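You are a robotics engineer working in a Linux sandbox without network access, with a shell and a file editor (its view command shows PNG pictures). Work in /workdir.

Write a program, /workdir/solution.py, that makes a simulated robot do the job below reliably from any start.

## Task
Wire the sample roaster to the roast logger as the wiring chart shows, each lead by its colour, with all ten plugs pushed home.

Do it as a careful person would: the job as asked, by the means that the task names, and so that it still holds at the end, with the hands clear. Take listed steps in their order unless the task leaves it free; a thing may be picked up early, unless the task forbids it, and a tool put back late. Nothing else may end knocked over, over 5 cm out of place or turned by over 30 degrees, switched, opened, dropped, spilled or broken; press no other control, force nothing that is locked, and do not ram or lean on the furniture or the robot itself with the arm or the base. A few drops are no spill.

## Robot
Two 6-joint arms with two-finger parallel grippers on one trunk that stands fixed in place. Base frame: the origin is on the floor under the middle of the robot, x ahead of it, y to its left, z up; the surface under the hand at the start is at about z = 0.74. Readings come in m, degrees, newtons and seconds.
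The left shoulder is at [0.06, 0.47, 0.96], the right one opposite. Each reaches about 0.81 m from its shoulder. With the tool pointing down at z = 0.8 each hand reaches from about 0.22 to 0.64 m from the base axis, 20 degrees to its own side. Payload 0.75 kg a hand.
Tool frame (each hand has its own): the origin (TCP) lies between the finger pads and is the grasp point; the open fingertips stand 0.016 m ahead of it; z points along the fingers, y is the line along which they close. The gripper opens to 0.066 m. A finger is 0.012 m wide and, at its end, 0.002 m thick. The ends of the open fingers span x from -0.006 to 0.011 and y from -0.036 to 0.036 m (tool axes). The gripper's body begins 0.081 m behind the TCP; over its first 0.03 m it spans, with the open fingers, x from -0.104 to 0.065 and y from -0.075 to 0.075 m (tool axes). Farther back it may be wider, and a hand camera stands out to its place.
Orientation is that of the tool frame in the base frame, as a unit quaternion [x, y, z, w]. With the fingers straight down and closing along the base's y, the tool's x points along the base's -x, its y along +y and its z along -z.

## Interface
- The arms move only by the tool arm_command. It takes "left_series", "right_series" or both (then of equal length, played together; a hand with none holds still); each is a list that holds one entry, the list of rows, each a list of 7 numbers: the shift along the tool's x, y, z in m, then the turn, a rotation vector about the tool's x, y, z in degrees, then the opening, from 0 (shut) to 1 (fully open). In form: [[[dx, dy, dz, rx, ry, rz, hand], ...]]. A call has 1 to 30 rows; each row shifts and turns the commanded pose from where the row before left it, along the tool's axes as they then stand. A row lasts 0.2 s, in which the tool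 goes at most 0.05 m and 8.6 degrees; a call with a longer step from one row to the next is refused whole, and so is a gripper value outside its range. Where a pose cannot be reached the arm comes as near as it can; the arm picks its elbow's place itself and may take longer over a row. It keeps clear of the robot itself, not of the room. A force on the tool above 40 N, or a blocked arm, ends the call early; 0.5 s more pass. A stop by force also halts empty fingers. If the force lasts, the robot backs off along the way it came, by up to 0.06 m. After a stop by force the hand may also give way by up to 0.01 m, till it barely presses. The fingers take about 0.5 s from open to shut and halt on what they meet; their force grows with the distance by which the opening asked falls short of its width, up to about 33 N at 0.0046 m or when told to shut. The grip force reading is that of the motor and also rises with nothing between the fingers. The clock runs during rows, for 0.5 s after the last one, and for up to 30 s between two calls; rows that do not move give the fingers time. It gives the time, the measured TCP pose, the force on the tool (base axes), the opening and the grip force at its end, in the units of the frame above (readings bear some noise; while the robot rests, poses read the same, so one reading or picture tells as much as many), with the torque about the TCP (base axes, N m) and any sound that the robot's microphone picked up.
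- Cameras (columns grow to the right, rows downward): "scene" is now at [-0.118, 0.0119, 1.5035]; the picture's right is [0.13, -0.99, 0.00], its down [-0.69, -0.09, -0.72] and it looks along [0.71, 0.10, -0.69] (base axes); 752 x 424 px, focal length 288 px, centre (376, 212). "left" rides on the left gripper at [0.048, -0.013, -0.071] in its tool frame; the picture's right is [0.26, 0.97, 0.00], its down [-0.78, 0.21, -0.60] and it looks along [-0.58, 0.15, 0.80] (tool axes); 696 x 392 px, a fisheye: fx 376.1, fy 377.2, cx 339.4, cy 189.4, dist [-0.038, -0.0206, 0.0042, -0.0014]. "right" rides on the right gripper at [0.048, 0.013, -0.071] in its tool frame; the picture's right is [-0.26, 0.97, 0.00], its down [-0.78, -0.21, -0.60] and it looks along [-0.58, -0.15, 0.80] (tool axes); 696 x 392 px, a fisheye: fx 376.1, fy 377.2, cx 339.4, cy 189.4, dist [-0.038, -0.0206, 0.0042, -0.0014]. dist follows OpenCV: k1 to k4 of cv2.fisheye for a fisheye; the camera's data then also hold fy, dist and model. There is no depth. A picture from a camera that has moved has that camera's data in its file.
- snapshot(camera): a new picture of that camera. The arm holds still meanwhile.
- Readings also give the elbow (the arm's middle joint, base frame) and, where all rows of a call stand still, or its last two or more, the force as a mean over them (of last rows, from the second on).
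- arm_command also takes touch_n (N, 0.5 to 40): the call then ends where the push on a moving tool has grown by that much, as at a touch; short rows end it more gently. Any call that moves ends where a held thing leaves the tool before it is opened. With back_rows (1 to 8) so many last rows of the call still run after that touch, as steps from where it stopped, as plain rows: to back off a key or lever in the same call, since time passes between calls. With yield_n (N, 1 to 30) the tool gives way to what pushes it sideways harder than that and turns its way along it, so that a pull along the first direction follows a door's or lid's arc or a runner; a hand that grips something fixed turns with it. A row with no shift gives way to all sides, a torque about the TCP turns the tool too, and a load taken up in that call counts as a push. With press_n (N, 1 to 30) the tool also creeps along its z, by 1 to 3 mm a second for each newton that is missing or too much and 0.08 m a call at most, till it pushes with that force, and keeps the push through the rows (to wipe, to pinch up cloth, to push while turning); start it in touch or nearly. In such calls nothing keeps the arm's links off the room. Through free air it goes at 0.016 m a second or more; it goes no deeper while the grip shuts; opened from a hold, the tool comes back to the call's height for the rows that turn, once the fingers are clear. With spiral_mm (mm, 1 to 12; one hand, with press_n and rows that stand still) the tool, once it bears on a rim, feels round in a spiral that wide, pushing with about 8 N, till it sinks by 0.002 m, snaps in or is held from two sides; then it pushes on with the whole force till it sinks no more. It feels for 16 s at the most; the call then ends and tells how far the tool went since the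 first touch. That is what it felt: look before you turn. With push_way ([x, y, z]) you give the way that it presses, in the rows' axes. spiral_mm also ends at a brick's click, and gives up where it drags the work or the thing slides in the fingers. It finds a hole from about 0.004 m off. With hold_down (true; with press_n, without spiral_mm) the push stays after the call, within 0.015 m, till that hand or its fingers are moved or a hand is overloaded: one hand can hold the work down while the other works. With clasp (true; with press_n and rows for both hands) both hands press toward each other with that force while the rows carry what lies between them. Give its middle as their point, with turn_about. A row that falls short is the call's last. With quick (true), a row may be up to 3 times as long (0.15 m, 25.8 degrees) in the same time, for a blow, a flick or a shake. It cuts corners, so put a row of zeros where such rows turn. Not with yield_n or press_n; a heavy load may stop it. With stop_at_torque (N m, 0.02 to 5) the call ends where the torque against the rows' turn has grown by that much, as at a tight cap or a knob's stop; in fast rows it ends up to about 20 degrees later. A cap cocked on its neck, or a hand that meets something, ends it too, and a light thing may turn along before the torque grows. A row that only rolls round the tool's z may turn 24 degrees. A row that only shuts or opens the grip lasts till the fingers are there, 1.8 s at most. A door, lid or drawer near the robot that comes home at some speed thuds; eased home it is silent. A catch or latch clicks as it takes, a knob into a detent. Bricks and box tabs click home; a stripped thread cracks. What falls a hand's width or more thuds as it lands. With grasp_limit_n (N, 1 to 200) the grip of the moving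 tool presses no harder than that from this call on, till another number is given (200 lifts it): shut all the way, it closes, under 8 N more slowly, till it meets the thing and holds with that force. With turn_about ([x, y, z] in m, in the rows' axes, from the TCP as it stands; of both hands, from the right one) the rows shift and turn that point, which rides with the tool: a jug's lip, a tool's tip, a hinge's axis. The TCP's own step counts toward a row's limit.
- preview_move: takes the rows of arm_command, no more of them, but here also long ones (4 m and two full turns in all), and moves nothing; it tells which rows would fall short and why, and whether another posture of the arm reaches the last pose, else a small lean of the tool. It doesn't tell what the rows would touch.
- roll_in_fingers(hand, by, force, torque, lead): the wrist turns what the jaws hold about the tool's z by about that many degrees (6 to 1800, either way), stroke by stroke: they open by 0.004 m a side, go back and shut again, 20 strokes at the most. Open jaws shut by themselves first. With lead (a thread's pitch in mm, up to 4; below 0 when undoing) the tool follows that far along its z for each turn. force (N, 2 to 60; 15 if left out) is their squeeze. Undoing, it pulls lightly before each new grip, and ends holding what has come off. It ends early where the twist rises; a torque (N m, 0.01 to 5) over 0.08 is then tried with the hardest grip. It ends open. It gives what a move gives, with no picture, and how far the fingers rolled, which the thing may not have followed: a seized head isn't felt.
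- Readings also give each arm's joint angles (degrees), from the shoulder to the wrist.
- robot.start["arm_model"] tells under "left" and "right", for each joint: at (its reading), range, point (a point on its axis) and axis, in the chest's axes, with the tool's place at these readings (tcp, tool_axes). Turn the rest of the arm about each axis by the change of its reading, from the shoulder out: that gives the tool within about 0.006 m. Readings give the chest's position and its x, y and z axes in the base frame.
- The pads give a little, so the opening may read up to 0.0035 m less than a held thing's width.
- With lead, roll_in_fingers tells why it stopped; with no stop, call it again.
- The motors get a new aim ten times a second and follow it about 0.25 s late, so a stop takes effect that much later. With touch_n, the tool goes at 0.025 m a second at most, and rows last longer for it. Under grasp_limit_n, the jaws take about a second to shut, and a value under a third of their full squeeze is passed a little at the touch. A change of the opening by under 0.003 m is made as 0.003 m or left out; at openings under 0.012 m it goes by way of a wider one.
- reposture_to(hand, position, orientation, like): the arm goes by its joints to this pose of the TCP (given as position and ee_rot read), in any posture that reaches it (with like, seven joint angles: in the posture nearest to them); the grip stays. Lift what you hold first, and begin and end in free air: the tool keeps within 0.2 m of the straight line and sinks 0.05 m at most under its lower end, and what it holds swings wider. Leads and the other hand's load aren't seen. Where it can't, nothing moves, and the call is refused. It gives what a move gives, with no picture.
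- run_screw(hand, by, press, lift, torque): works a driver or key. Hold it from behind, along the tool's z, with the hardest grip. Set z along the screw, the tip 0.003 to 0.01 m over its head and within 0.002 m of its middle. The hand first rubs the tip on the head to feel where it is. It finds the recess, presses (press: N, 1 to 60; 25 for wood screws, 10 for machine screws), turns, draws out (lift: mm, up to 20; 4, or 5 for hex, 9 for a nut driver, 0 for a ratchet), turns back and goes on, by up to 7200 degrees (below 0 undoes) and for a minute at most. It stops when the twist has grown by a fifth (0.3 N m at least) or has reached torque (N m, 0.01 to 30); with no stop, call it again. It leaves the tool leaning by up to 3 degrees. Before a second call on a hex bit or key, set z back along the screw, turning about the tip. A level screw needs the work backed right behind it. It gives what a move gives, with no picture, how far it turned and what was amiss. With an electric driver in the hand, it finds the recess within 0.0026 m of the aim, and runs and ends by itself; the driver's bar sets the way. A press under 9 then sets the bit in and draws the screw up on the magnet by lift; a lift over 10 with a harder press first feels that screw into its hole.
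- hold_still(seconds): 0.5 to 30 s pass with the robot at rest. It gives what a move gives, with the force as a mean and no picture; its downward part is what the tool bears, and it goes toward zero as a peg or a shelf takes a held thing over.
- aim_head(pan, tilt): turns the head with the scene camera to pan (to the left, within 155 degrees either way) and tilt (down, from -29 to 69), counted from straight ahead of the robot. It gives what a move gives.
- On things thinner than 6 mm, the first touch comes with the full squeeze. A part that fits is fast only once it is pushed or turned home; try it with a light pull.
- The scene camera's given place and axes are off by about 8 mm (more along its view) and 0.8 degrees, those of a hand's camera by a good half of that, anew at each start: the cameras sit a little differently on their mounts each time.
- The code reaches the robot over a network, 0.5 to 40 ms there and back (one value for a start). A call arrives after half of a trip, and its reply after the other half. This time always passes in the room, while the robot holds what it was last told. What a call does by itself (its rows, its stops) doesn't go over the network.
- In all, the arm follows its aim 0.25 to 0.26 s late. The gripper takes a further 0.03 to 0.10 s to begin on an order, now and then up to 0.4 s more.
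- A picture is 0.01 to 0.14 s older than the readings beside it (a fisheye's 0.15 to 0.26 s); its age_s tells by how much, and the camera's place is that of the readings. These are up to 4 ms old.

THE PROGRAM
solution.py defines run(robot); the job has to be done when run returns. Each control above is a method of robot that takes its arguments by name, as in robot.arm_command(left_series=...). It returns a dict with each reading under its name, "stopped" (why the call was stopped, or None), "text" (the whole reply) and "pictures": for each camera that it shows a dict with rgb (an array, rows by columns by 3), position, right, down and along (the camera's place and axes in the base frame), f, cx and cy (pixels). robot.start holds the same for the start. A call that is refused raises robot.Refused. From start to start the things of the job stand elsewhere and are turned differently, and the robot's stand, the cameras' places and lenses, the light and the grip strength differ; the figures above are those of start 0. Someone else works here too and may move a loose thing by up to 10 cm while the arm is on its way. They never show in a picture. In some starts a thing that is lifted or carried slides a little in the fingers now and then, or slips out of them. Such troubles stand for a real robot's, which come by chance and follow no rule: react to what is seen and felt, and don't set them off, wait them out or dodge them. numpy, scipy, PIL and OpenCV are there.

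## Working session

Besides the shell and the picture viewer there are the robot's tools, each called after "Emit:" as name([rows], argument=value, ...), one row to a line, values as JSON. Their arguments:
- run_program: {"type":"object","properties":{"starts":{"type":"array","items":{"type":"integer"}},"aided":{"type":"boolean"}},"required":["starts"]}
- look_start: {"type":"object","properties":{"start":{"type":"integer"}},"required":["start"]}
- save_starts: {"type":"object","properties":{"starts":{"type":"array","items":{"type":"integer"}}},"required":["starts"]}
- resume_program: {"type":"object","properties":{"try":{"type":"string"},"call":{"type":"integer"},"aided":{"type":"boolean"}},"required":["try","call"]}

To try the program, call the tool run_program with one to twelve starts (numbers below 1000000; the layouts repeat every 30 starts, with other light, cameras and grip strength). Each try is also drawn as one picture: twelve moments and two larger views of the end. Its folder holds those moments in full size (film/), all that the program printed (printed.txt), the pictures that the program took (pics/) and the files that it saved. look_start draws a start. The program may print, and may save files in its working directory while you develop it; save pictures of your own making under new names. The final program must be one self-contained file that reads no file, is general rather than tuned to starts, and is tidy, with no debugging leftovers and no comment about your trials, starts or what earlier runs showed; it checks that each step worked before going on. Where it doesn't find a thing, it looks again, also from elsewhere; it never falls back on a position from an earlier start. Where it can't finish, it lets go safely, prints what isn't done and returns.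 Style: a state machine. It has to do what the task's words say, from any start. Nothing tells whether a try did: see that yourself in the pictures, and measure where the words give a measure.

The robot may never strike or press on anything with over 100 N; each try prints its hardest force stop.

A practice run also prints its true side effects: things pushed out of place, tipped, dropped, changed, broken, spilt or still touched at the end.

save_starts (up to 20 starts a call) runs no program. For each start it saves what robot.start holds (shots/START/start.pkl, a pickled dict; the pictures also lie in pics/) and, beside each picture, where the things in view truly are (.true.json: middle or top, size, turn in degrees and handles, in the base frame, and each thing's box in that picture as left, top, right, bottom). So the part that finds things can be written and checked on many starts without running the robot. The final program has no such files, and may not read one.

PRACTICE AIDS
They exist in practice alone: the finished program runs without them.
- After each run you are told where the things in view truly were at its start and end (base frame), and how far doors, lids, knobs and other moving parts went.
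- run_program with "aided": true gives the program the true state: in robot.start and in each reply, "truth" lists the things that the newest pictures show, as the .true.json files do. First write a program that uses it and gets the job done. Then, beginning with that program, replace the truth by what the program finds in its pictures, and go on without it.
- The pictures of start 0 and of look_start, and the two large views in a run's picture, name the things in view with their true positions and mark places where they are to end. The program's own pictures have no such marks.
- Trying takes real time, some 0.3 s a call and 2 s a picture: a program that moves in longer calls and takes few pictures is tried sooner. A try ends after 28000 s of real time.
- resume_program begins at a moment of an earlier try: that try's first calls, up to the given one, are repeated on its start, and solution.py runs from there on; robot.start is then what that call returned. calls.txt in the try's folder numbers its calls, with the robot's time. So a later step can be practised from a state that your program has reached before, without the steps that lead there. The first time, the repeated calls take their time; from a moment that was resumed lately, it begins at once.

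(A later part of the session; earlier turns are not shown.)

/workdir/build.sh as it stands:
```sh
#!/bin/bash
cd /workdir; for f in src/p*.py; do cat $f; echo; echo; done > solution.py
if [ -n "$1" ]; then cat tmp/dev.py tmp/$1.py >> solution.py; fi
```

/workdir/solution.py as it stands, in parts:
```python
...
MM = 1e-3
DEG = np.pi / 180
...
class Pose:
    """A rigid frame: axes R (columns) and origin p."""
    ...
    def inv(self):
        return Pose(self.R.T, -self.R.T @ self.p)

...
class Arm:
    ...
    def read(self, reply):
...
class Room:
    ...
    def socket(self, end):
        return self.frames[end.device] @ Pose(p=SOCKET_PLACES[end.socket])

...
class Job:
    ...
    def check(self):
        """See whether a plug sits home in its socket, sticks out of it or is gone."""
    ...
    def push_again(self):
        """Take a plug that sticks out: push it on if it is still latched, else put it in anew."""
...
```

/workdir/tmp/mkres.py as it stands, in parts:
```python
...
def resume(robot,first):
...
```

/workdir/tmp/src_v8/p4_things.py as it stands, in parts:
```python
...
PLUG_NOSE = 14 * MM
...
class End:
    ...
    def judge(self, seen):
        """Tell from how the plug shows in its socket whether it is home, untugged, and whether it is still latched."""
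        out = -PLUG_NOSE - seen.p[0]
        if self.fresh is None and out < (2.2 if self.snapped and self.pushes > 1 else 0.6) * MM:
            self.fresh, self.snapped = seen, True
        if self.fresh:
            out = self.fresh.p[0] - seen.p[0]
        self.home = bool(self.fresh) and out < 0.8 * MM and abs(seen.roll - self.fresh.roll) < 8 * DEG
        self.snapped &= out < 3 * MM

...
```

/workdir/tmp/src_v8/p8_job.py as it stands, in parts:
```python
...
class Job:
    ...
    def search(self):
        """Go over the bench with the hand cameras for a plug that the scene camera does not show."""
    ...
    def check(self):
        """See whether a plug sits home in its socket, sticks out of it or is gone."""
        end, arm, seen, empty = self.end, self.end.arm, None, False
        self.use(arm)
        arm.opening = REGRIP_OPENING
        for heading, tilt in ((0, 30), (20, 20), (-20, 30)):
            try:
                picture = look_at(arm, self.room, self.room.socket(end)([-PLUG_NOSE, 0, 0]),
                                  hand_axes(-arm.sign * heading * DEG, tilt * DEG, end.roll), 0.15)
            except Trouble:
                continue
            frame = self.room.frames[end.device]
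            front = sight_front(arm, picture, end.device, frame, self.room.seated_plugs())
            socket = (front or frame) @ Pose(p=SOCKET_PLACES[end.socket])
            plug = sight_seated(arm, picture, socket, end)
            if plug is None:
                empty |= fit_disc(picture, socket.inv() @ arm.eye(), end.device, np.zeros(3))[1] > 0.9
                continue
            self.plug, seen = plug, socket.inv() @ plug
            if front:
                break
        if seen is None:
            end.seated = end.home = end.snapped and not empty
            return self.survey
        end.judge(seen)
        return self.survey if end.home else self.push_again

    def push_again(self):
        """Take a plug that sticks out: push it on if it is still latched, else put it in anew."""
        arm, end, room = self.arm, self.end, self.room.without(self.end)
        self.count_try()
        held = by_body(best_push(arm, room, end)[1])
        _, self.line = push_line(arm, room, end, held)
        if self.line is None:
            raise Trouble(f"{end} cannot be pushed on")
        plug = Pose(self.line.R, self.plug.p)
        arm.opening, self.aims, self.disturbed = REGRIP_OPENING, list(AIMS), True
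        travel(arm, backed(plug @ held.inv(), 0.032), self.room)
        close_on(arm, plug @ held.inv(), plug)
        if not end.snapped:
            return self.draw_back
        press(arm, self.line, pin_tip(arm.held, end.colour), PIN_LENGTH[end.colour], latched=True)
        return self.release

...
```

View /workdir/tmp/a.png

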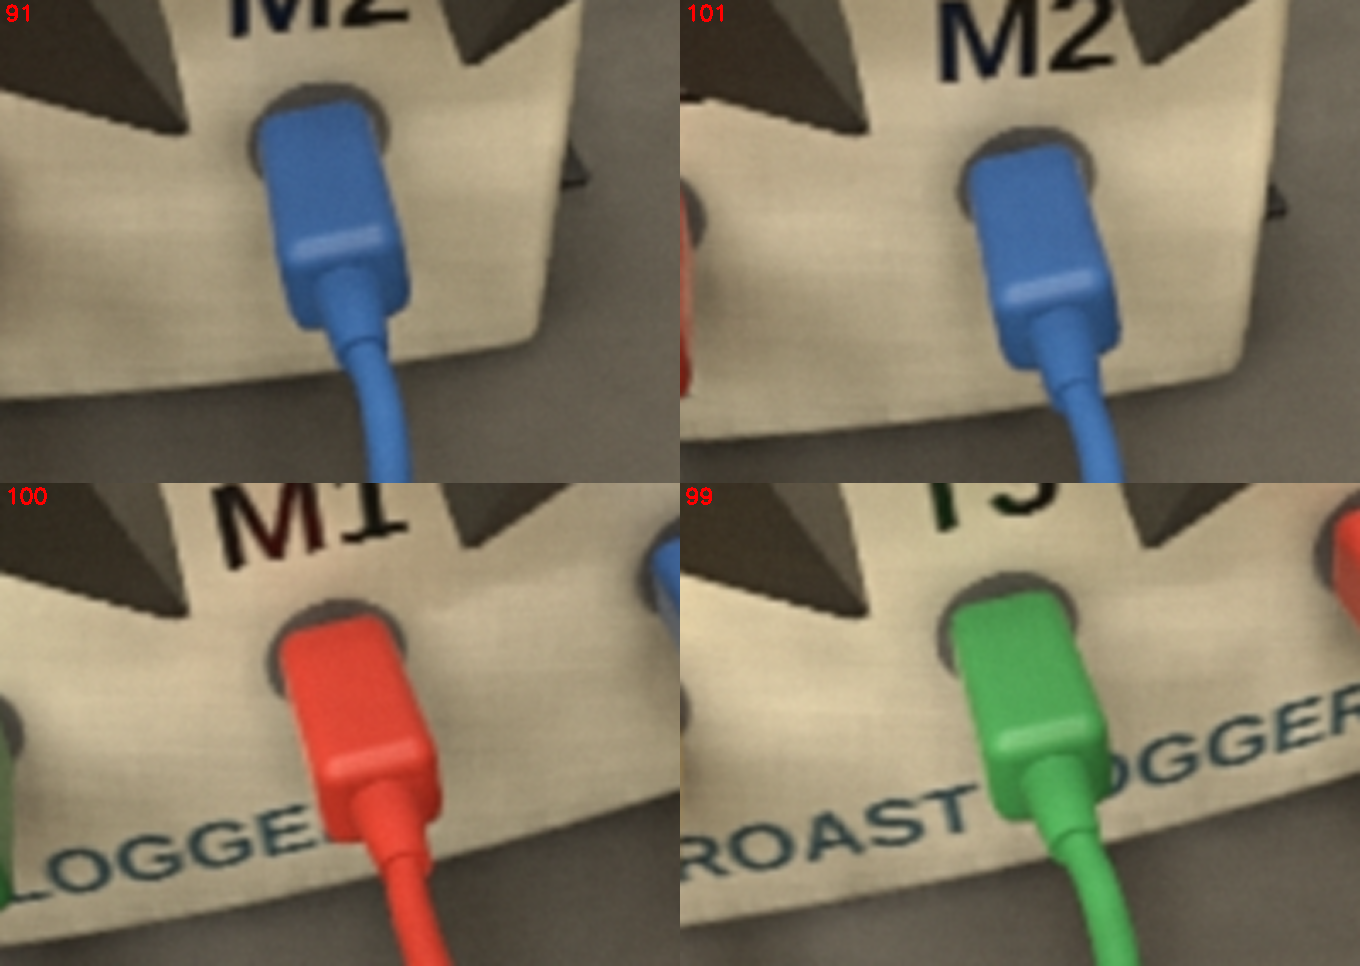

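```bash
cd /workdir && cat > tmp/cock.py <<'EOF'
import sys,re,collections,numpy as np,glob
R=collections.defaultdict(list)
for r in sys.argv[1:]:
    key=None
    try: lines=open(f'{r}/notes.txt').readlines()
    except: continue
    for l in lines:
        m=re.match(r'\d+ (\w+) the (\w+) plug for socket \d of the (\w+)',l)
        if m: key=m[2][0]+m[3][0].upper()
        m=re.search(r'sight_seated \[(.*?)\] \[(.*?)\] #(\d+)',l)
        if m: R[key].append((*map(float,m[1].split()),*map(float,m[2].split()),r[5:]+'#'+m[3]))
for k,v in sorted(R.items(),key=lambda i:i[0][::-1]):
    a=np.array([x[:6] for x in v]); print(k,len(a),'med',np.median(a,0).round(1),'sd',(1.48*np.median(abs(a-np.median(a,0)),0)).round(2))
    print('     ',' '.join('%s:x%.1f/y%.1f/z%.1f/p%.1f/w%.1f'%(x[6],x[0],x[1],x[2],x[4],x[5]) for x in v if np.hypot(x[1],x[2])>0.85 or np.hypot(x[4],x[5])>2.0))
EOF
python3 tmp/cock.py runs/040_* runs/046_*
```

```text
bL 56 med [-13.2   0.   -0.2  -5.4   0.9  -1.1] sd [0.3  0.15 0.15 3.55 0.15 0.52]
      040_start104#105:x-13.8/y0.5/z-0.3/p1.2/w-1.7 046_start117#91:x-13.6/y1.1/z-0.5/p0.3/w-2.4 046_start117#101:x-13.4/y1.2/z-0.5/p0.6/w-3.0
gL 57 med [-13.5   0.   -0.2  -2.2   0.7  -0.7] sd [0.15 0.15 0.   2.96 0.15 0.59]
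      
rL 56 med [-13.5   0.   -0.1  -1.    0.7  -0.5] sd [0.15 0.   0.07 0.67 0.15 0.3 ]
      
wL 59 med [-13.5   0.   -0.1   7.1   0.9   0.1] sd [ 0.3   0.15  0.15 11.99  0.3   0.44]
      
yL 57 med [-13.5   0.1  -0.2  -3.1   0.8  -0.7] sd [0.15 0.15 0.   2.22 0.3  0.44]
      
bR 62 med [-14.6   0.2   0.1  -1.2   0.    0.1] sd [0.3  0.22 0.15 1.33 0.15 0.15]
      
gR 62 med [-14.   -0.2  -0.1  -1.    0.8   0.1] sd [ 0.3   0.44  0.15 31.3   0.3   0.59]
      040_start110#46:x-13.7/y-1.1/z0.4/p1.4/w1.2 046_start120#49:x-12.6/y-0.8/z0.3/p1.3/w-0.1
rR 59 med [-13.9   0.4  -0.1   0.3   0.4   0.3] sd [0.44 0.15 0.   1.48 0.15 0.3 ]
      
wR 61 med [-14.5   0.1   0.1  -0.6  -0.1   0.2] sd [0.3  0.15 0.15 1.04 0.3  0.3 ]
      
yR 60 med [-14.3   0.1   0.    9.2   0.2   0.5] sd [0.3  0.3  0.15 9.99 0.37 0.3 ]
      
```

View /workdir/runs/046_start117/film.png

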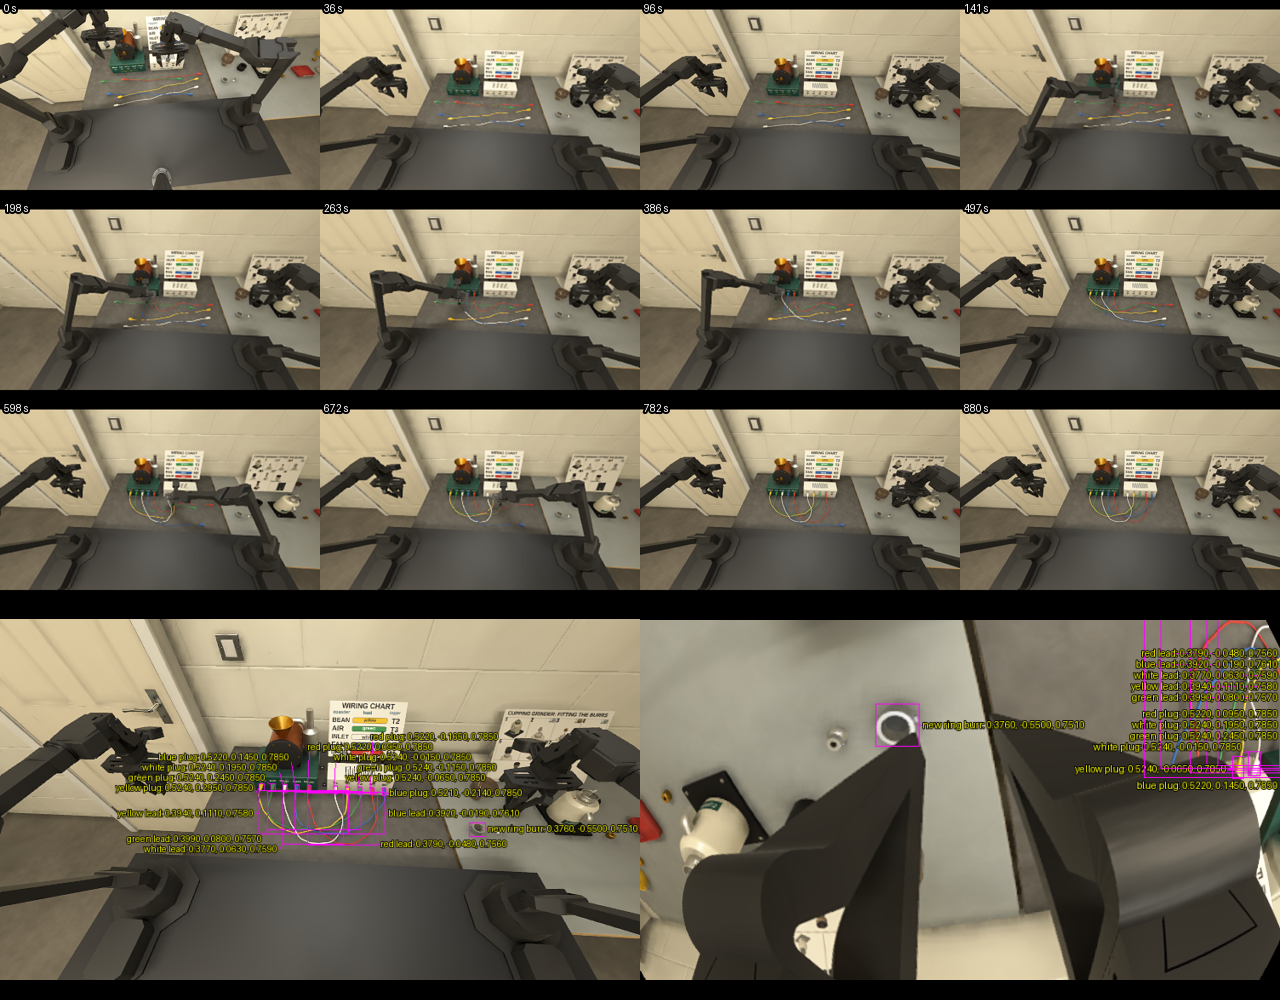

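```bash
cd /workdir && cat tmp/mkres.py; cat tmp/e25.py; cat tmp/full.py; sed -n 60,80p tmp/dev.py; tail -5 runs/046_start117/calls.txt
```

```text
# usage: mkres.py RUN CALL  -> prints RES constant for a resumed dev run
import sys,pickle,numpy as np
run,call=sys.argv[1],int(sys.argv[2])
def plain(x):
    if isinstance(x,dict): return {k:plain(v) for k,v in x.items()}
    if isinstance(x,(tuple,list)): return [plain(v) for v in x]
    if isinstance(x,(str,bool,int,type(None))): return x
    if isinstance(x,np.bool_): return bool(x)
    return np.round(x,7).tolist()
D=pickle.load(open(f'/workdir/runs/{run}/log.pkl','rb')); S=D['start']
nxt=[l for l in D['log'] if l['n']>call]; l=nxt[0] if nxt else D['log'][-1]
grey={s:[x['grey'] for x in D['log'] if x['cam']==s and x['grey'] is not None][-1:] for s in ('left','right')}
print('RES=',plain(dict(start={k:S[k] for k in ('arm_model','chest axes','chest position')},cams={s:{k:v for k,v in S['pictures'][s].items() if k in('right','down','along','position','f','cx','cy')} for s in('left','right')},
  cal=pickle.load(open(f'/workdir/runs/{run}/cal.pkl','rb')),frames=l['frames'],ends=[list(e) for e in l['ends']],grey=grey,arms=[x for x in open(f'/workdir/runs/{run}/notes.txt') if x.startswith('     arms') or x.startswith('    arms')][0].split()[1:],side_frames={s:[x['frames'] for x in D['log'] if x['cam']==s and x['n']<=max(call,l['n'])][-1] for s in('left','right')})))
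print('''
def resume(robot,first):
    class R:
        Refused=robot.Refused
        start={**robot.start,**RES['start'],'pictures':{s:{**c,'rgb':np.zeros((2,2,3))} for s,c in RES['cams'].items()}}
        def __getattr__(s,n): return getattr(robot,n)
    def tweak(J):
        Z,F,E=RES['cal']; P=lambda v:Pose(np.array(v[0]),v[1])
        for n,a in J.arms.items():
            a.zero=np.array(Z[n][0]); a.mount=P(Z[n][1:]); a.opening=a.width
            for g in RES['grey'][a.side]: a.light=Light.__new__(Light); a.light.grey=np.array(g[0],np.float32); a.light.ceiling=g[1]
        J.room.frames={k:P(v) for k,v in RES['frames'].items()}; J.scene_eye=P(E)
        J.calibrations={a:Calibration(a,{k:P(v) for k,v in RES['side_frames'][a.side].items()}) for a in J.arms.values()}
        J.room.ends=[End(*e) for e in RES['ends']]
        for e,s in zip(J.room.ends,RES['arms']): e.snapped=e.home=e.seated; e.arm=J.arms['roaster' if s=='l' else 'logger']
        def start(): return first(J)
        J.find_devices=start
    dev_run(R(),tweak)
def true_plug(J,colour,near):
    t=min((t for t in J.robot.truth if t['name']==colour+' plug'),key=lambda t:np.linalg.norm(np.array(t['centre'])-near)); return t['centre'],t['yaw'],t['tilt']
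''')
def first(J):
    for e in J.room.ends: e.tries=1
    old=Job.release
    def release(s): old(s); return s.finish
    Job.release=release
    return J.survey
def run(robot): resume(robot,first)
def run(robot): dev_run(robot)
    spy_on('measure',lambda r,C,name,*a:'%s %s %s rms %.2f %s %.1f %s'%(C.arm.side,name,[len(v[3]) for v in C.views],C._misses(C.x).std(),C.frames[name].p*1000,C.frames[name].yaw/DEG,C.arm.zero/DEG),Calibration)
    for name in [n for n in vars(Job) if n in STATES]:
        def wrap_state(f,name):
            def g(s):
                s.state=name; say(robot.n,name,s.end or '')
                try: r=f(s)
                except Trouble as t: say('  TROUBLE',t,'w%.4f'%s.arm.width,'#%d'%(len(LOG)-1)); STATS['troubles']+=1; raise
                if name=='survey' and r==s.locate: say('    ->',s.end,desc(s.plug))
                if name=='locate' and s.grip: say('    grip',s.arm.side,s.relaying,round(s.grip.tilt/DEG),round(s.grip.lean/DEG),s.grip.opening,s.grip.back,s.grip.aside,round(s.grip.swing))
                if name=='share_out': say('    arms',*[e.arm.side[0] for e in s.room.ends])
                if name in('calibrate','share_out'): pickle.dump(({k:(a.zero,a.mount.R,a.mount.p) for k,a in s.arms.items()},{k:(v.R,v.p) for k,v in s.room.frames.items()},(s.scene_eye.R,s.scene_eye.p)),open('cal.pkl','wb'))
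                for k,n in (('pecks','insert'),('relays','set_down'),('again','push_again')): STATS[k]+=name==n
                return r
            g.__name__=name; return g
        setattr(Job,name,wrap_state(getattr(Job,name),name))
STATES='find_devices calibrate read_chart share_out survey search locate grasp set_down carry line_up insert draw_back release check push_again inspect recover finish'.split()
USE_CACHE=True
def dev_run(robot,tweak=None):
    robot=Spy(robot); instrument(robot); J=Job(robot); robot.job=J
    if tweak: tweak(J)
    try: J.run()
698 874.9 s arm_command
699 874.9 s snapshot
700 876.5 s arm_command
701 876.5 s snapshot
702 879.7 s arm_command
```

```bash
cd /workdir && cat > tmp/e30.py <<'EOF'
def first(J):
    e=[e for e in J.room.ends if e.colour=='blue' and e.device=='logger'][0]
    def show(tag):
        for t in J.robot.truth:
            if t['name'] in('blue plug','red plug') and t['centre'][1]<-0.1: print(tag,{k:v for k,v in t.items() if k!='box'})
    J.end=e; e.pushes=1; J.check(); show('before')
    for k in range(2):
        nxt=J.push_again()
        print('next',nxt.__name__,'snap heard?',J.arm.snapped)
        nxt(); J.check(); show('after')
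    return J.finish
def run(robot): resume(robot,first)
EOF
./build.sh full; python3 tmp/mkres.py 046_start117 701 >> solution.py; cat tmp/e30.py >> solution.py
```

```text
(no output)
```

Emit:
resume_program(try="046_start117", call=701, aided=true)

```text
start 117: the program ran to its end; ended at 931 s after 47 calls; force stops 0; side effects: none; picture: runs/047_start117/film.png
truly, at the start (base frame, m): yellow lead middle [0.357, -0.041, 0.743]; yellow plug middle [0.302, 0.257, 0.747], turned 11.0 degrees; yellow plug middle [0.412, -0.339, 0.747], turned 10.0 degrees; green lead middle [0.448, 0.097, 0.744]; green plug middle [0.454, 0.4, 0.747], turned 1.0 degrees; green plug middle [0.424, -0.205, 0.747], turned -7.0 degrees; white lead middle [0.285, -0.021, 0.743]; white plug middle [0.235, 0.278, 0.747], turned 10.0 degrees; white plug middle [0.336, -0.32, 0.747], turned 10.0 degrees; blue lead middle [0.307, 0.038, 0.744]; blue plug middle [0.334, 0.337, 0.747], turned -5.0 degrees; blue plug middle [0.279, -0.261, 0.747], turned -3.0 degrees; red lead middle [0.451, -0.068, 0.743]; red plug middle [0.458, 0.232, 0.75], turned -8.0 degrees; red plug middle [0.459, -0.368, 0.747], turned -1.0 degrees
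truly, at the end (base frame, m): yellow lead middle [0.394, 0.111, 0.758]; yellow plug middle [0.524, 0.295, 0.785], turned -90.0 degrees; yellow plug middle [0.524, -0.065, 0.785], turned 90.0 degrees; green lead middle [0.399, 0.08, 0.757]; green plug middle [0.524, 0.245, 0.785], turned -90.0 degrees; green plug middle [0.524, -0.115, 0.785], turned 90.0 degrees; white lead middle [0.377, 0.063, 0.759]; white plug middle [0.524, 0.195, 0.785], turned -90.0 degrees; white plug middle [0.524, -0.015, 0.785], turned 90.0 degrees; blue lead middle [0.393, -0.02, 0.762]; blue plug middle [0.522, 0.145, 0.785], turned -90.0 degrees; blue plug middle [0.522, -0.215, 0.785], turned 89.0 degrees; red lead middle [0.379, -0.048, 0.756]; red plug middle [0.522, 0.095, 0.785], turned -90.0 degrees; red plug middle [0.522, -0.165, 0.785], turned 90.0 degrees; new ring burr middle [0.376, -0.55, 0.751], turned -90.0 degrees
before {'name': 'blue plug', 'centre': [0.521, -0.214, 0.785], 'size': [0.014, 0.014, 0.048], 'yaw': 86.0, 'tilt': 90, 'foot_top_z': [0.777, 0.793]}
before {'name': 'red plug', 'centre': [0.522, -0.165, 0.785], 'size': [0.014, 0.014, 0.048], 'yaw': 90.0, 'tilt': 91, 'foot_top_z': [0.778, 0.792]}
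next release snap heard? True
after {'name': 'blue plug', 'centre': [0.522, -0.215, 0.785], 'size': [0.014, 0.014, 0.048], 'yaw': 89.0, 'tilt': 90, 'foot_top_z': [0.777, 0.793]}
after {'name': 'red plug', 'centre': [0.522, -0.165, 0.785], 'size': [0.014, 0.014, 0.048], 'yaw': 90.0, 'tilt': 91, 'foot_top_z': [0.778, 0.792]}
next release snap heard? True
after {'name': 'blue plug', 'centre': [0.522, -0.215, 0.785], 'size': [0.014, 0.014, 0.048], 'yaw': 89.0, 'tilt': 90, 'foot_top_z': [0.777, 0.793]}
after {'name': 'red plug', 'centre': [0.522, -0.165, 0.785], 'size': [0.014, 0.014, 0.048], 'yaw': 90.0, 'tilt': 91, 'foot_top_z': [0.778, 0.792]}
All ten plugs are home.
{'pecks': 0, 'snaps': np.int64(10), 'relays': 0, 'troubles': 0, 'again': 2}
```

```bash
cd /workdir && ./build.sh; cut -c1-400 runs/047_start117/notes.txt
```

```text
0 check the blue plug for socket 5 of the logger
     sight_front [ 549.  -133.   782.6] #0 0.98
     sight_seated [-13.5   1.2  -0.5] [-10.    0.7  -3. ] #0 1.00 0.63 0.94 0.61 0.41 0.38
2 push_again the blue plug for socket 5 of the logger
     creep 9: (-1.7 -0.2 -0.7) (0.2 0.4 0.6) (1.8 -0.3 0.3) #0
     close_on 0.0127 [0.9 0.3 8.7] [-179.3  -31.7  179.4] #0
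     press 4: (10.4 1.3 -0.2 16N) (10.5 1.3 -0.1 17N) (10.6 1.4 -0.2 20N) (10.7 1.6 -0.3 30N) q [ 36.  37.  94. -40.  37.  69.] #0
18 release the blue plug for socket 5 of the logger
21 check the blue plug for socket 5 of the logger
     sight_front [ 549.  -133.3  782.5] #1 1.00
     sight_seated [-13.2   0.6  -0.4] [-7.2  1.4 -1.2] #1 0.97 0.67 1.00 0.61 0.47 0.29
23 push_again the blue plug for socket 5 of the logger
     creep 10: (-3.8 -0.7 -0.7) (-1.6 -0.2 -1.3) (1.2 0.1 -0.7) #1
     close_on 0.0127 [-0.  -0.3  9.6] [-180.   -32.1  180. ] #1
     press 5: (10.6 0.3 0.1 13N) (10.6 0.4 0.1 15N) (10.7 0.5 -0.0 21N) (10.9 0.5 -0.3 22N) (11.0 0.6 -0.4 30N) q [ 36.  37.  95. -41.  36.  70.] #1
41 release the blue plug for socket 5 of the logger
44 check the blue plug for socket 5 of the logger
     sight_front [ 548.8 -133.3  782.7] #2 1.00
     sight_seated [-13.2   0.5  -0.4] [-7.4  1.1 -1.1] #2 0.99 0.66 0.99 0.57 0.45 0.36
46 finish the blue plug for socket 5 of the logger
```

```bash
cd /workdir && cat > tmp/cock2.py <<'EOF'
import sys,re,collections,numpy as np,glob
from scipy.spatial.transform import Rotation
rows=[]
for r in sys.argv[1:]:
    key=None
    try: lines=open(f'{r}/notes.txt').readlines()
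    except: continue
    for l in lines:
        m=re.match(r'\d+ (\w+) the (\w+) plug for socket \d of the (\w+)',l)
        if m: key=m[2][0]+m[3][0].upper()
        m=re.search(r'sight_seated \[(.*?)\] \[(.*?)\] #(\d+)',l)
        if m:
            p=np.array(m[1].split(),float); R=Rotation.from_euler('xyz',np.array(m[2].split(),float),degrees=True).as_matrix()
            b=p-14*R[:,0]; rows.append((np.hypot(*b[1:]),key,r[5:]+'#'+m[3],p,b[1:],m[2]))
rows.sort(key=lambda r:-r[0])
print(len(rows),np.percentile([r[0] for r in rows],[50,90,95,99]))
for r in rows[:25]: print('%.2f'%r[0],r[1],r[2],r[3],r[4].round(1),r[5])
EOF
python3 tmp/cock2.py runs/040_* runs/046_* runs/03[0-9]_*; grep -A3 "check the blue plug for socket 5" runs/040_start103/notes.txt | cut -c1-150
```

```text
1639 [0.248287   0.5075595  0.60759311 0.91692296]
2.34 wL 032_start74#61 [-20.1  -1.2  -1. ] [-1.9 -1.3] 37.4 -1.3  3. 
2.20 wL 031_start71#78 [-18.8  -1.3  -1. ] [-1.9 -1. ] 34.1 -0.2  2.6
1.96 bL 046_start117#101 [-13.4   1.2  -0.5] [ 1.9 -0.4] -11.2   0.6  -3. 
1.79 wL 031_start71#73 [-20.5  -1.   -0.9] [-1.6 -0.9] 35.3  0.1  2.3
1.74 bL 046_start117#91 [-13.6   1.1  -0.5] [ 1.7 -0.4] -7.1  0.3 -2.4
1.70 wL 031_start71#68 [-18.2  -1.4  -0.6] [-1.5 -0.7] 36.  -0.4  0.6
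1.58 gR 040_start110#46 [-13.7  -1.1   0.4] [-1.4  0.7] -30.1   1.4   1.2
1.33 wL 031_start71#94 [-20.5  -0.7  -0.5] [-1.2 -0.6] 37.7 -0.6  1.9
1.33 wL 035_start76#96 [-16.6  -1.2  -0.7] [-1.2 -0.5] 23.3  1.   0.2
1.27 wL 031_start71#103 [-20.1  -0.8  -0.5] [-1.1 -0.6] 34.2 -0.4  1.3
1.17 wL 031_start71#100 [-19.3  -0.7  -0.7] [-1.  -0.6] 37.9  0.3  1.2
1.09 rL 033_start88#104 [-13.6   0.6  -0.2] [ 1.1 -0.1] -1.4  0.5 -2. 
1.08 wL 031_start70#63 [-19.1  -0.6  -0.7] [-0.9 -0.6] 32.2  0.5  1.3
1.01 rL 033_start88#88 [-13.7   0.5  -0.2] [ 1.  -0.1] -1.9  0.6 -2.1
0.99 gR 046_start120#49 [-12.6  -0.8   0.3] [-0.8  0.6] -38.3   1.3  -0.1
0.95 wL 032_start74#64 [-19.2  -0.4  -0.6] [-0.6 -0.7] 34.5 -0.4  1. 
0.92 wL 033_start83#72 [-13.5   0.6   0.1] [0.9 0.3] -1.7  0.8 -1.1
0.92 rR 036_start91#26 [-13.2   0.6  -0.3] [ 0.9 -0.2] -7.6  0.4 -1.2
0.92 bL 040_start104#105 [-13.8   0.5  -0.3] [ 0.9 -0. ] -3.8  1.2 -1.7
0.91 wL 031_start71#97 [-18.3  -0.6  -0.5] [-0.8 -0.5] 35.5  0.2  0.8
0.88 wL 035_start76#97 [-15.4  -0.7  -0.6] [-0.7 -0.5] 21.8  0.4  0.1
0.87 rR 046_start120#104 [-14.2   0.8   0. ] [0.9 0. ]  0.   0.1 -0.3
0.83 rR 031_start48#121 [-14.1   0.7  -0. ] [0.8 0.1]  0.4  0.5 -0.5
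0.83 rR 031_start48#110 [-14.3   0.7   0. ] [0.8 0.1] -0.1  0.4 -0.5
0.82 rL 030_start58#68 [-13.3   0.5  -0.2] [ 0.8 -0. ] -1.   0.8 -1.3
768 check the blue plug for socket 5 of the logger
     sight_front [ 528.5 -116.2  784.2] #97 0.90
     sight_seated [-14.5   0.1  -0.1] [-3.2  0.7 -0.9] #97 0.99 0.99 0.99 0.99 0.53 0.53
770 survey the blue plug for socket 5 of the logger
--
829 check the blue plug for socket 5 of the logger
     sight_front [ 528.7 -116.2  784.2] #109 0.90
     sight_seated [-14.5   0.2  -0.2] [ 1.2  0.4 -0.2] #109 0.97 0.99 1.00 0.99 0.54 0.54
831 survey the blue plug for socket 5 of the logger
--
851 check the blue plug for socket 5 of the logger
     sight_front [ 528.5 -116.1  783.9] #119 0.91
     sight_seated [-14.4   0.2  -0.2] [ 1.8  0.5 -0.2] #119 0.99 0.96 0.99 0.99 0.53 0.49
853 survey the blue plug for socket 5 of the logger
```

```bash
cd /workdir && python3 - <<'EOF'
def sub(f, a, b):
    s = open(f).read()
    assert s.count(a) == 1, (f, a, s.count(a))
    open(f, "w").write(s.replace(a, b))
sub("src/p4_things.py", '''        """Tell from how the plug shows in its socket whether it is home, untugged, and whether it is still latched."""
        out = -PLUG_NOSE - seen.p[0]
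''', '''        """Tell from how the plug shows in its socket whether it is home and straight, and whether it is latched."""
        out = -PLUG_NOSE - seen.p[0]
        askew = self.pushes < 4 and np.linalg.norm(seen([-PLUG_NOSE, 0, 0])[1:]) > 1.2 * MM
''')
sub("src/p4_things.py", '''        self.home = bool(self.fresh) and out < 0.8 * MM and abs(seen.roll - self.fresh.roll) < 8 * DEG
''', '''        self.home = bool(self.fresh and not askew and out < 0.8 * MM and abs(seen.roll - self.fresh.roll) < 8 * DEG)
''')
sub("src/p8_job.py", '''        """Take a plug that sticks out: push it on if it is still latched, else put it in anew."""''',
'''        """Take a plug that sticks out or sits askew: push it on if it is still latched, else put it in anew."""''')
EOF
cat > tmp/e31.py <<'EOF'
def first(J):
    for e in J.room.ends: e.pushes=1; e.tries=1
    J.disturbed=True
    return J.inspect
def run(robot): resume(robot,first)
EOF
./build.sh full; awk 'length>120' src/*.py; python3 tmp/mkres.py 046_start117 701 >> solution.py; cat tmp/e31.py >> solution.py
```

```text
(no output)
```

Emit:
resume_program(try="046_start117", call=701)

```text
start 117: the program ran to its end; ended at 1059 s after 153 calls; force stops 0; side effects: none; picture: runs/048_start117/film.png
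truly, at the start (base frame, m): yellow lead middle [0.357, -0.041, 0.743]; yellow plug middle [0.302, 0.257, 0.747], turned 11.0 degrees; yellow plug middle [0.412, -0.339, 0.747], turned 10.0 degrees; green lead middle [0.448, 0.097, 0.744]; green plug middle [0.454, 0.4, 0.747], turned 1.0 degrees; green plug middle [0.424, -0.205, 0.747], turned -7.0 degrees; white lead middle [0.285, -0.021, 0.743]; white plug middle [0.235, 0.278, 0.747], turned 10.0 degrees; white plug middle [0.336, -0.32, 0.747], turned 10.0 degrees; blue lead middle [0.307, 0.038, 0.744]; blue plug middle [0.334, 0.337, 0.747], turned -5.0 degrees; blue plug middle [0.279, -0.261, 0.747], turned -3.0 degrees; red lead middle [0.451, -0.068, 0.743]; red plug middle [0.458, 0.232, 0.75], turned -8.0 degrees; red plug middle [0.459, -0.368, 0.747], turned -1.0 degrees
truly, at the end (base frame, m): yellow lead middle [0.394, 0.111, 0.758]; yellow plug middle [0.524, 0.295, 0.785], turned -90.0 degrees; yellow plug middle [0.524, -0.065, 0.785], turned 90.0 degrees; green lead middle [0.399, 0.08, 0.757]; green plug middle [0.524, 0.245, 0.785], turned -90.0 degrees; green plug middle [0.524, -0.115, 0.785], turned 90.0 degrees; white lead middle [0.377, 0.064, 0.759]; white plug middle [0.524, 0.195, 0.785], turned -91.0 degrees; white plug middle [0.524, -0.015, 0.785], turned 90.0 degrees; blue lead middle [0.393, -0.019, 0.762]; blue plug middle [0.521, 0.146, 0.785], turned -93.0 degrees; blue plug middle [0.522, -0.214, 0.785], turned 88.0 degrees; red lead middle [0.379, -0.048, 0.756]; red plug middle [0.522, 0.095, 0.785], turned -90.0 degrees; red plug middle [0.522, -0.165, 0.785], turned 90.0 degrees; new ring burr middle [0.376, -0.55, 0.751], turned -90.0 degrees
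All ten plugs are home.
{'pecks': 0, 'snaps': 10, 'relays': 0, 'troubles': 0, 'again': 5}
```

```bash
cd /workdir && ./build.sh; grep -v "survey\|sight_front" runs/048_start117/notes.txt | cut -c1-330
```

```text
0 inspect 
0 check the red plug for socket 5 of the roaster
     sight_seated [-14.1   0.4  -0.1] [0.7 0.2 0.6] #0 1.00 1.00 1.00 1.00 0.77 0.77
3 check the blue plug for socket 4 of the roaster
     sight_seated [-15.    0.2   0.2] [-2.  -0.3 -0.1] #1 0.97 0.97 0.97 0.97 0.91 0.91
5 push_again the blue plug for socket 4 of the roaster
     creep 8: (-3.0 0.9 -0.9) (-1.4 0.7 1.8) (0.8 0.2 0.6) #1
     close_on 0.0129 [ 1.1  0.4 10.2] [-179.8  -32.3 -179.8] #1
     press 6: (9.6 -0.3 -0.7 12N) (9.8 -0.2 -0.7 23N) (9.9 -0.4 -0.8 26N) (10.0 -0.4 -0.8 28N) (10.0 -0.5 -0.8 26N) (10.2 -0.7 -0.8 34N) q [ 43.  41.  87. -40.  34.  68.] #1
22 release the blue plug for socket 4 of the roaster
25 check the blue plug for socket 4 of the roaster
     sight_seated [-14.6   1.5   0.2] [-3.6  0.6 -3. ] #2 0.99 0.99 0.97 0.97 0.78 0.78
27 push_again the blue plug for socket 4 of the roaster
     creep 9: (-2.4 0.1 -0.7) (-0.7 -0.1 -0.3) (1.0 -0.3 -0.1) #2
     close_on 0.0129 [0.8 0.9 9.9] [-179.6  -31.9  179.8] #2
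     press 5: (10.0 0.8 -1.1 19N) (10.2 0.9 -1.1 14N) (10.3 0.8 -1.0 15N) (10.5 0.7 -1.0 21N) (10.7 0.4 -1.1 30N) q [ 43.  40.  87. -40.  33.  68.] #2
44 release the blue plug for socket 4 of the roaster
47 check the blue plug for socket 4 of the roaster
     sight_seated [-14.7   1.5   0.2] [-5.4  0.7 -3.1] #3 0.99 0.99 0.97 0.97 0.80 0.80
49 push_again the blue plug for socket 4 of the roaster
     creep 8: (-3.2 -0.4 0.0) (-2.0 -0.9 -0.2) (0.4 0.6 0.4) #3
     close_on 0.0129 [ 0.5  1.5 11. ] [-179.7  -32.1  179.8] #3
     press 5: (9.9 1.0 -0.5 11N) (10.6 1.1 -0.5 22N) (10.8 1.1 -0.6 16N) (10.9 1.0 -0.6 22N) (11.0 0.9 -0.7 29N) q [ 43.  40.  87. -40.  33.  68.] #3
65 release the blue plug for socket 4 of the roaster
68 check the blue plug for socket 4 of the roaster
     sight_seated [-14.9   1.3   0.2] [-3.   0.5 -2.4] #4 0.97 0.97 0.97 0.97 0.77 0.77
70 check the white plug for socket 3 of the roaster
     sight_seated [-14.6   0.2   0. ] [-0.9  0.   0.2] #5 1.00 1.00 0.91
72 push_again the white plug for socket 3 of the roaster
     creep 9: (-2.0 -0.2 0.5) (-0.4 0.5 0.4) (2.3 -0.1 -0.2) #5
     close_on 0.0127 [0.4 0.3 8.6] [-179.9  -32.  -179.9] #5
     press 6: (14.1 -0.3 -0.3 14N) (14.2 -0.3 -0.3 18N) (14.2 -0.4 -0.4 24N) (14.4 -0.4 -0.4 25N) (14.5 -0.4 -0.4 28N) (14.5 -0.4 -0.4 36N) q [ 38.  36.  97. -43.  27.  69.] #5
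90 release the white plug for socket 3 of the roaster
93 check the white plug for socket 3 of the roaster
     sight_seated [-14.6   0.5   0. ] [-3.4  0.1 -1. ] #6 1.00 1.00 0.94
95 check the green plug for socket 2 of the roaster
     sight_seated [-14.    0.4  -0.2] [12.1  0.9  0.6] #7 1.00 1.00 1.00 1.00 0.55 0.55
97 check the yellow plug for socket 1 of the roaster
     sight_seated [-14.5   0.3   0.3] [16.2 -0.5  0.6] #8 0.99 0.99 1.00 1.00 0.73 0.73
99 check the white plug for socket 1 of the logger
     sight_seated [-13.2   0.1  -0. ] [17.3  0.7  0.4] #9 0.89 0.89 0.40
102 check the yellow plug for socket 2 of the logger
     sight_seated [-13.6   0.1  -0.2] [-1.3  0.9 -0.5] #10 1.00 1.00 1.00 1.00 0.51 0.53
104 check the green plug for socket 3 of the logger
     sight_seated [-13.5   0.1  -0.3] [-0.1  0.9 -0.3] #11 1.00 0.99 1.00 0.99 0.52 0.56
106 check the red plug for socket 4 of the logger
     sight_seated [-13.8   0.1  -0.1] [-0.4  0.6 -0.3] #12 1.00 0.80 1.00 0.86 0.59 0.35
108 check the blue plug for socket 5 of the logger
     sight_seated [-13.6   1.1  -0.5] [-6.9  0.6 -2.5] #13 0.93 0.65 0.99 0.60 0.42 0.40
110 push_again the blue plug for socket 5 of the logger
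     creep 8: (-1.4 -0.3 -0.5) (0.1 0.0 -0.2) (1.8 0.4 -0.5) #13
     close_on 0.0127 [0.5 0.3 8.4] [ 179.9  -32.  -179.9] #13
     press 4: (10.1 1.0 -0.1 16N) (10.3 1.1 -0.3 15N) (10.4 1.4 -0.2 25N) (10.4 1.5 -0.2 31N) q [ 36.  37.  95. -41.  36.  70.] #13
125 release the blue plug for socket 5 of the logger
128 check the blue plug for socket 5 of the logger
     sight_seated [-13.4   0.7  -0.4] [-6.9  0.9 -1.6] #14 0.96 0.68 1.00 0.61 0.37 0.38
130 inspect the blue plug for socket 5 of the logger
130 check the red plug for socket 5 of the roaster
     sight_seated [-14.3   0.4  -0.1] [-0.1  0.2  0.5] #15 1.00 1.00 1.00 1.00 0.96 0.96
133 check the blue plug for socket 4 of the roaster
     sight_seated [-14.9   1.3   0.2] [-3.   0.5 -2.2] #16 0.99 0.99 1.00 1.00 0.83 0.83
135 check the white plug for socket 3 of the roaster
     sight_seated [-14.6   0.6   0. ] [-3.6  0.1 -1. ] #17 1.00 1.00 0.92
137 check the green plug for socket 2 of the roaster
     sight_seated [-14.1   0.4  -0.1] [12.4  1.2  0.5] #18 0.97 0.97 1.00 1.00 0.49 0.49
139 check the yellow plug for socket 1 of the roaster
     sight_seated [-14.6   0.3   0.2] [15.8 -0.2  0.5] #19 0.88 0.88 0.92 0.92 0.62 0.62
141 check the white plug for socket 1 of the logger
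     sight_seated [-13.1   0.1   0.1] [18.8  0.6  0.1] #20 0.92 0.91 0.36
144 check the yellow plug for socket 2 of the logger
     sight_seated [-13.5   0.   -0.1] [-0.8  0.6 -0.3] #21 1.00 0.99 1.00 0.99 0.51 0.55
146 check the green plug for socket 3 of the logger
     sight_seated [-13.6   0.1  -0.3] [-0.4  0.7 -0.2] #22 1.00 0.97 1.00 0.95 0.54 0.59
148 check the red plug for socket 4 of the logger
     sight_seated [-13.7   0.   -0.2] [-0.4  0.8 -0.4] #23 1.00 0.82 1.00 0.88 0.54 0.51
150 check the blue plug for socket 5 of the logger
     sight_seated [-13.4   0.7  -0.4] [-7.6  0.9 -1.7] #24 0.99 0.65 1.00 0.61 0.44 0.36
152 inspect the blue plug for socket 5 of the logger
152 finish the blue plug for socket 5 of the logger
```

```bash
cd /workdir && sed -n '700,703p;722,730p' runs/048_start117/calls.txt; wc -l runs/048_start117/calls.txt; python3 - <<'EOF'
def sub(f, a, b):
    s = open(f).read()
    assert s.count(a) == 1, (f, a, s.count(a))
    open(f, "w").write(s.replace(a, b))
sub("src/p8_job.py", '''            self.plug, seen = plug, socket.inv() @ plug
''', '''            seen = socket.inv() @ plug
            self.plug = socket @ Pose(p=seen.p * [1, 0, 1])
''')
EOF
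cat > tmp/e32.py <<'EOF'
def first(J):
    for dev in ('roaster','logger'):
        e=[e for e in J.room.ends if e.colour=='blue' and e.device==dev][0]
        J.end=e; e.pushes=1; J.check()
        for k in range(3):
            nxt=J.push_again(); nxt(); J.check()
    return J.finish
def run(robot): resume(robot,first)
EOF
./build.sh full; python3 tmp/mkres.py 046_start117 701 >> solution.py; cat tmp/e32.py >> solution.py
```

```text
700 876.5 s arm_command
701 876.5 s snapshot
702 879.5 s arm_command
703 884.1 s arm_command
722 903.4 s arm_command
723 904.3 s arm_command
724 905.5 s arm_command
725 906.8 s arm_command
726 909.1 s arm_command
727 910.3 s arm_command
728 910.3 s snapshot
729 912.2 s arm_command
730 913.9 s arm_command
854 runs/048_start117/calls.txt
```

Emit:
resume_program(try="048_start117", call=728)

```text
start 117: the program ran to its end; ended at 1067 s after 132 calls; force stops 0; side effects: none; picture: runs/049_start117/film.png
truly, at the start (base frame, m): yellow lead middle [0.357, -0.041, 0.743]; yellow plug middle [0.302, 0.257, 0.747], turned 11.0 degrees; yellow plug middle [0.412, -0.339, 0.747], turned 10.0 degrees; green lead middle [0.448, 0.097, 0.744]; green plug middle [0.454, 0.4, 0.747], turned 1.0 degrees; green plug middle [0.424, -0.205, 0.747], turned -7.0 degrees; white lead middle [0.285, -0.021, 0.743]; white plug middle [0.235, 0.278, 0.747], turned 10.0 degrees; white plug middle [0.336, -0.32, 0.747], turned 10.0 degrees; blue lead middle [0.307, 0.038, 0.744]; blue plug middle [0.334, 0.337, 0.747], turned -5.0 degrees; blue plug middle [0.279, -0.261, 0.747], turned -3.0 degrees; red lead middle [0.451, -0.068, 0.743]; red plug middle [0.458, 0.232, 0.75], turned -8.0 degrees; red plug middle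 [0.459, -0.368, 0.747], turned -1.0 degrees
truly, at the end (base frame, m): yellow lead middle [0.394, 0.111, 0.758]; yellow plug middle [0.524, 0.295, 0.785], turned -90.0 degrees; yellow plug middle [0.524, -0.065, 0.785], turned 90.0 degrees; green lead middle [0.399, 0.08, 0.757]; green plug middle [0.524, 0.245, 0.785], turned -90.0 degrees; green plug middle [0.524, -0.115, 0.785], turned 90.0 degrees; white lead middle [0.377, 0.063, 0.759]; white plug middle [0.524, 0.195, 0.785], turned -90.0 degrees; white plug middle [0.524, -0.015, 0.785], turned 90.0 degrees; blue lead middle [0.393, -0.02, 0.762]; blue plug middle [0.522, 0.145, 0.785], turned -89.0 degrees; blue plug middle [0.522, -0.215, 0.785], turned 89.0 degrees; red lead middle [0.379, -0.048, 0.756]; red plug middle [0.522, 0.095, 0.785], turned -90.0 degrees; red plug middle [0.522, -0.165, 0.785], turned 90.0 degrees; new ring burr middle [0.376, -0.55, 0.751], turned -90.0 degrees
All ten plugs are home.
{'pecks': 0, 'snaps': 10, 'relays': 0, 'troubles': 0, 'again': 6}
```

```bash
cd /workdir && ./build.sh; grep -v "survey\|sight_front\|release" runs/049_start117/notes.txt | cut -c1-330
```

```text
0 check the blue plug for socket 4 of the roaster
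     sight_seated [-14.8   1.4   0.2] [-3.   0.4 -2.6] #0 1.00 1.00 1.00 1.00 0.78 0.78
2 push_again the blue plug for socket 4 of the roaster
     creep 9: (-2.7 1.2 -2.4) (-0.5 0.2 -1.8) (0.5 0.8 -0.9) #0
     close_on 0.0129 [-0.7 -0.4 10.3] [ 179.6  -31.8 -179.9] #0
     press 4: (9.8 -0.3 -0.7 8N) (10.3 -0.7 -0.9 11N) (10.4 -0.7 -1.0 19N) (10.5 -0.9 -1.1 28N) q [ 43.  41.  87. -39.  34.  67.] #0
21 check the blue plug for socket 4 of the roaster
     sight_seated [-14.2   0.4   0. ] [-3.4  0.2 -0.3] #1 0.96 0.96 0.95 0.95 0.80 0.80
23 push_again the blue plug for socket 4 of the roaster
     creep 9: (-2.3 -0.2 -0.4) (-0.4 1.0 0.1) (2.6 -0.1 -0.1) #1
     close_on 0.0129 [0.2 0.2 8.2] [ 179.8  -31.9 -179.8] #1
     press 5: (9.9 -0.6 -0.9 16N) (10.1 -0.6 -0.9 12N) (10.2 -0.6 -1.0 19N) (10.2 -0.6 -0.9 21N) (10.1 -0.7 -1.0 31N) q [ 43.  41.  87. -39.  34.  67.] #1
43 check the blue plug for socket 4 of the roaster
     sight_seated [-14.7   0.1   0.1] [-2.6  0.   0.5] #2 0.97 0.97 0.97 0.97 0.78 0.78
45 push_again the blue plug for socket 4 of the roaster
     creep 9: (-3.4 0.2 0.7) (-2.0 0.1 0.0) (0.4 0.1 -0.8) #2
     close_on 0.0127 [-0.3  0.  10.6] [-180.   -31.7 -180. ] #2
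     press 3: (9.6 -0.5 -0.9 19N) (9.7 -0.6 -0.9 20N) (9.8 -0.6 -1.0 29N) q [ 43.  40.  87. -39.  34.  68.] #2
63 check the blue plug for socket 4 of the roaster
     sight_seated [-14.4   0.2   0. ] [-1.8 -0.1  0.5] #3 1.00 1.00 1.00 1.00 0.79 0.79
65 check the blue plug for socket 5 of the logger
     sight_seated [-13.6   1.1  -0.5] [-6.7  0.5 -2.3] #4 0.90 0.67 0.86 0.62 0.46 0.35
68 push_again the blue plug for socket 5 of the logger
     creep 8: (-2.1 -1.2 -0.9) (-0.5 0.1 0.2) (0.9 0.1 0.5) #4
     close_on 0.0129 [ 1.  -0.2 10.2] [180.  -32.  179.9] #4
     press 4: (10.3 0.0 -0.3 17N) (10.7 0.2 -0.3 21N) (10.5 0.4 -0.4 28N) (10.6 0.3 -0.5 32N) q [ 36.  37.  95. -41.  36.  70.] #4
86 check the blue plug for socket 5 of the logger
     sight_seated [-13.2  -0.1  -0.3] [-6.9  1.3  0.1] #5 1.00 0.71 1.00 0.69 0.47 0.33
88 push_again the blue plug for socket 5 of the logger
     creep 9: (-1.3 0.0 0.5) (0.1 0.3 -0.6) (2.7 -0.1 -0.5) #5
     close_on 0.0127 [ 0.1 -0.3  8.1] [-179.8  -31.9  179.9] #5
     press 5: (10.4 -0.2 0.1 15N) (10.5 -0.2 -0.1 16N) (10.5 0.3 -0.2 20N) (10.6 0.4 -0.3 27N) (10.7 0.4 -0.4 29N) q [ 36.  37.  95. -40.  36.  69.] #5
108 check the blue plug for socket 5 of the logger
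     sight_seated [-13.2  -0.   -0.3] [-7.4  1.4 -0.1] #6 0.97 0.67 0.99 0.64 0.45 0.22
110 push_again the blue plug for socket 5 of the logger
     creep 9: (-2.0 -0.4 0.2) (-0.5 -0.3 -0.1) (1.9 0.7 -0.2) #6
     close_on 0.0127 [ 0.3 -0.7  9. ] [-180.   -32.  -179.9] #6
     press 4: (10.5 -0.0 0.1 12N) (10.5 -0.0 -0.3 24N) (10.6 0.1 -0.3 22N) (10.6 0.2 -0.4 29N) q [ 36.  37.  95. -40.  36.  70.] #6
129 check the blue plug for socket 5 of the logger
     sight_seated [-13.1   0.5  -0.4] [-6.4  1.5 -1. ] #7 0.99 0.66 1.00 0.63 0.42 0.34
131 finish the blue plug for socket 5 of the logger
```

```bash
cd /workdir && python3 - <<'EOF'
def sub(f, a, b):
    s = open(f).read()
    assert s.count(a) == 1, (f, a, s.count(a))
    open(f, "w").write(s.replace(a, b))
sub("src/p8_job.py", '''            self.plug = socket @ Pose(p=seen.p * [1, 0, 1])
''', '''            self.plug = socket @ Pose(p=seen.p * [1, 0, 1])  # a grip in line with the socket straightens the plug
''')
EOF
./build.sh && python3 - <<'EOF'
s=open('/workdir/solution.py').read().rstrip()+"\n"
open('/workdir/solution.py','w').write(s)
import ast; ast.parse(s); print(len(s.splitlines()), max(map(len,s.splitlines())))
EOF
rm -rf tmp/src_v9; cp -r src tmp/src_v9; cp solution.py tmp/solution_v9.py; grep -n "open(\|pickle\|truth\|import " solution.py; tail -5 solution.py
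```

```text
1677 120
3:import functools
4:import itertools
5:from dataclasses import dataclass, field
7:import cv2
8:import numpy as np
9:from scipy import ndimage
10:from scipy.optimize import least_squares, linear_sum_assignment
11:from scipy.spatial.transform import Rotation
        self.park()


def run(robot):
    Job(robot).run()
```

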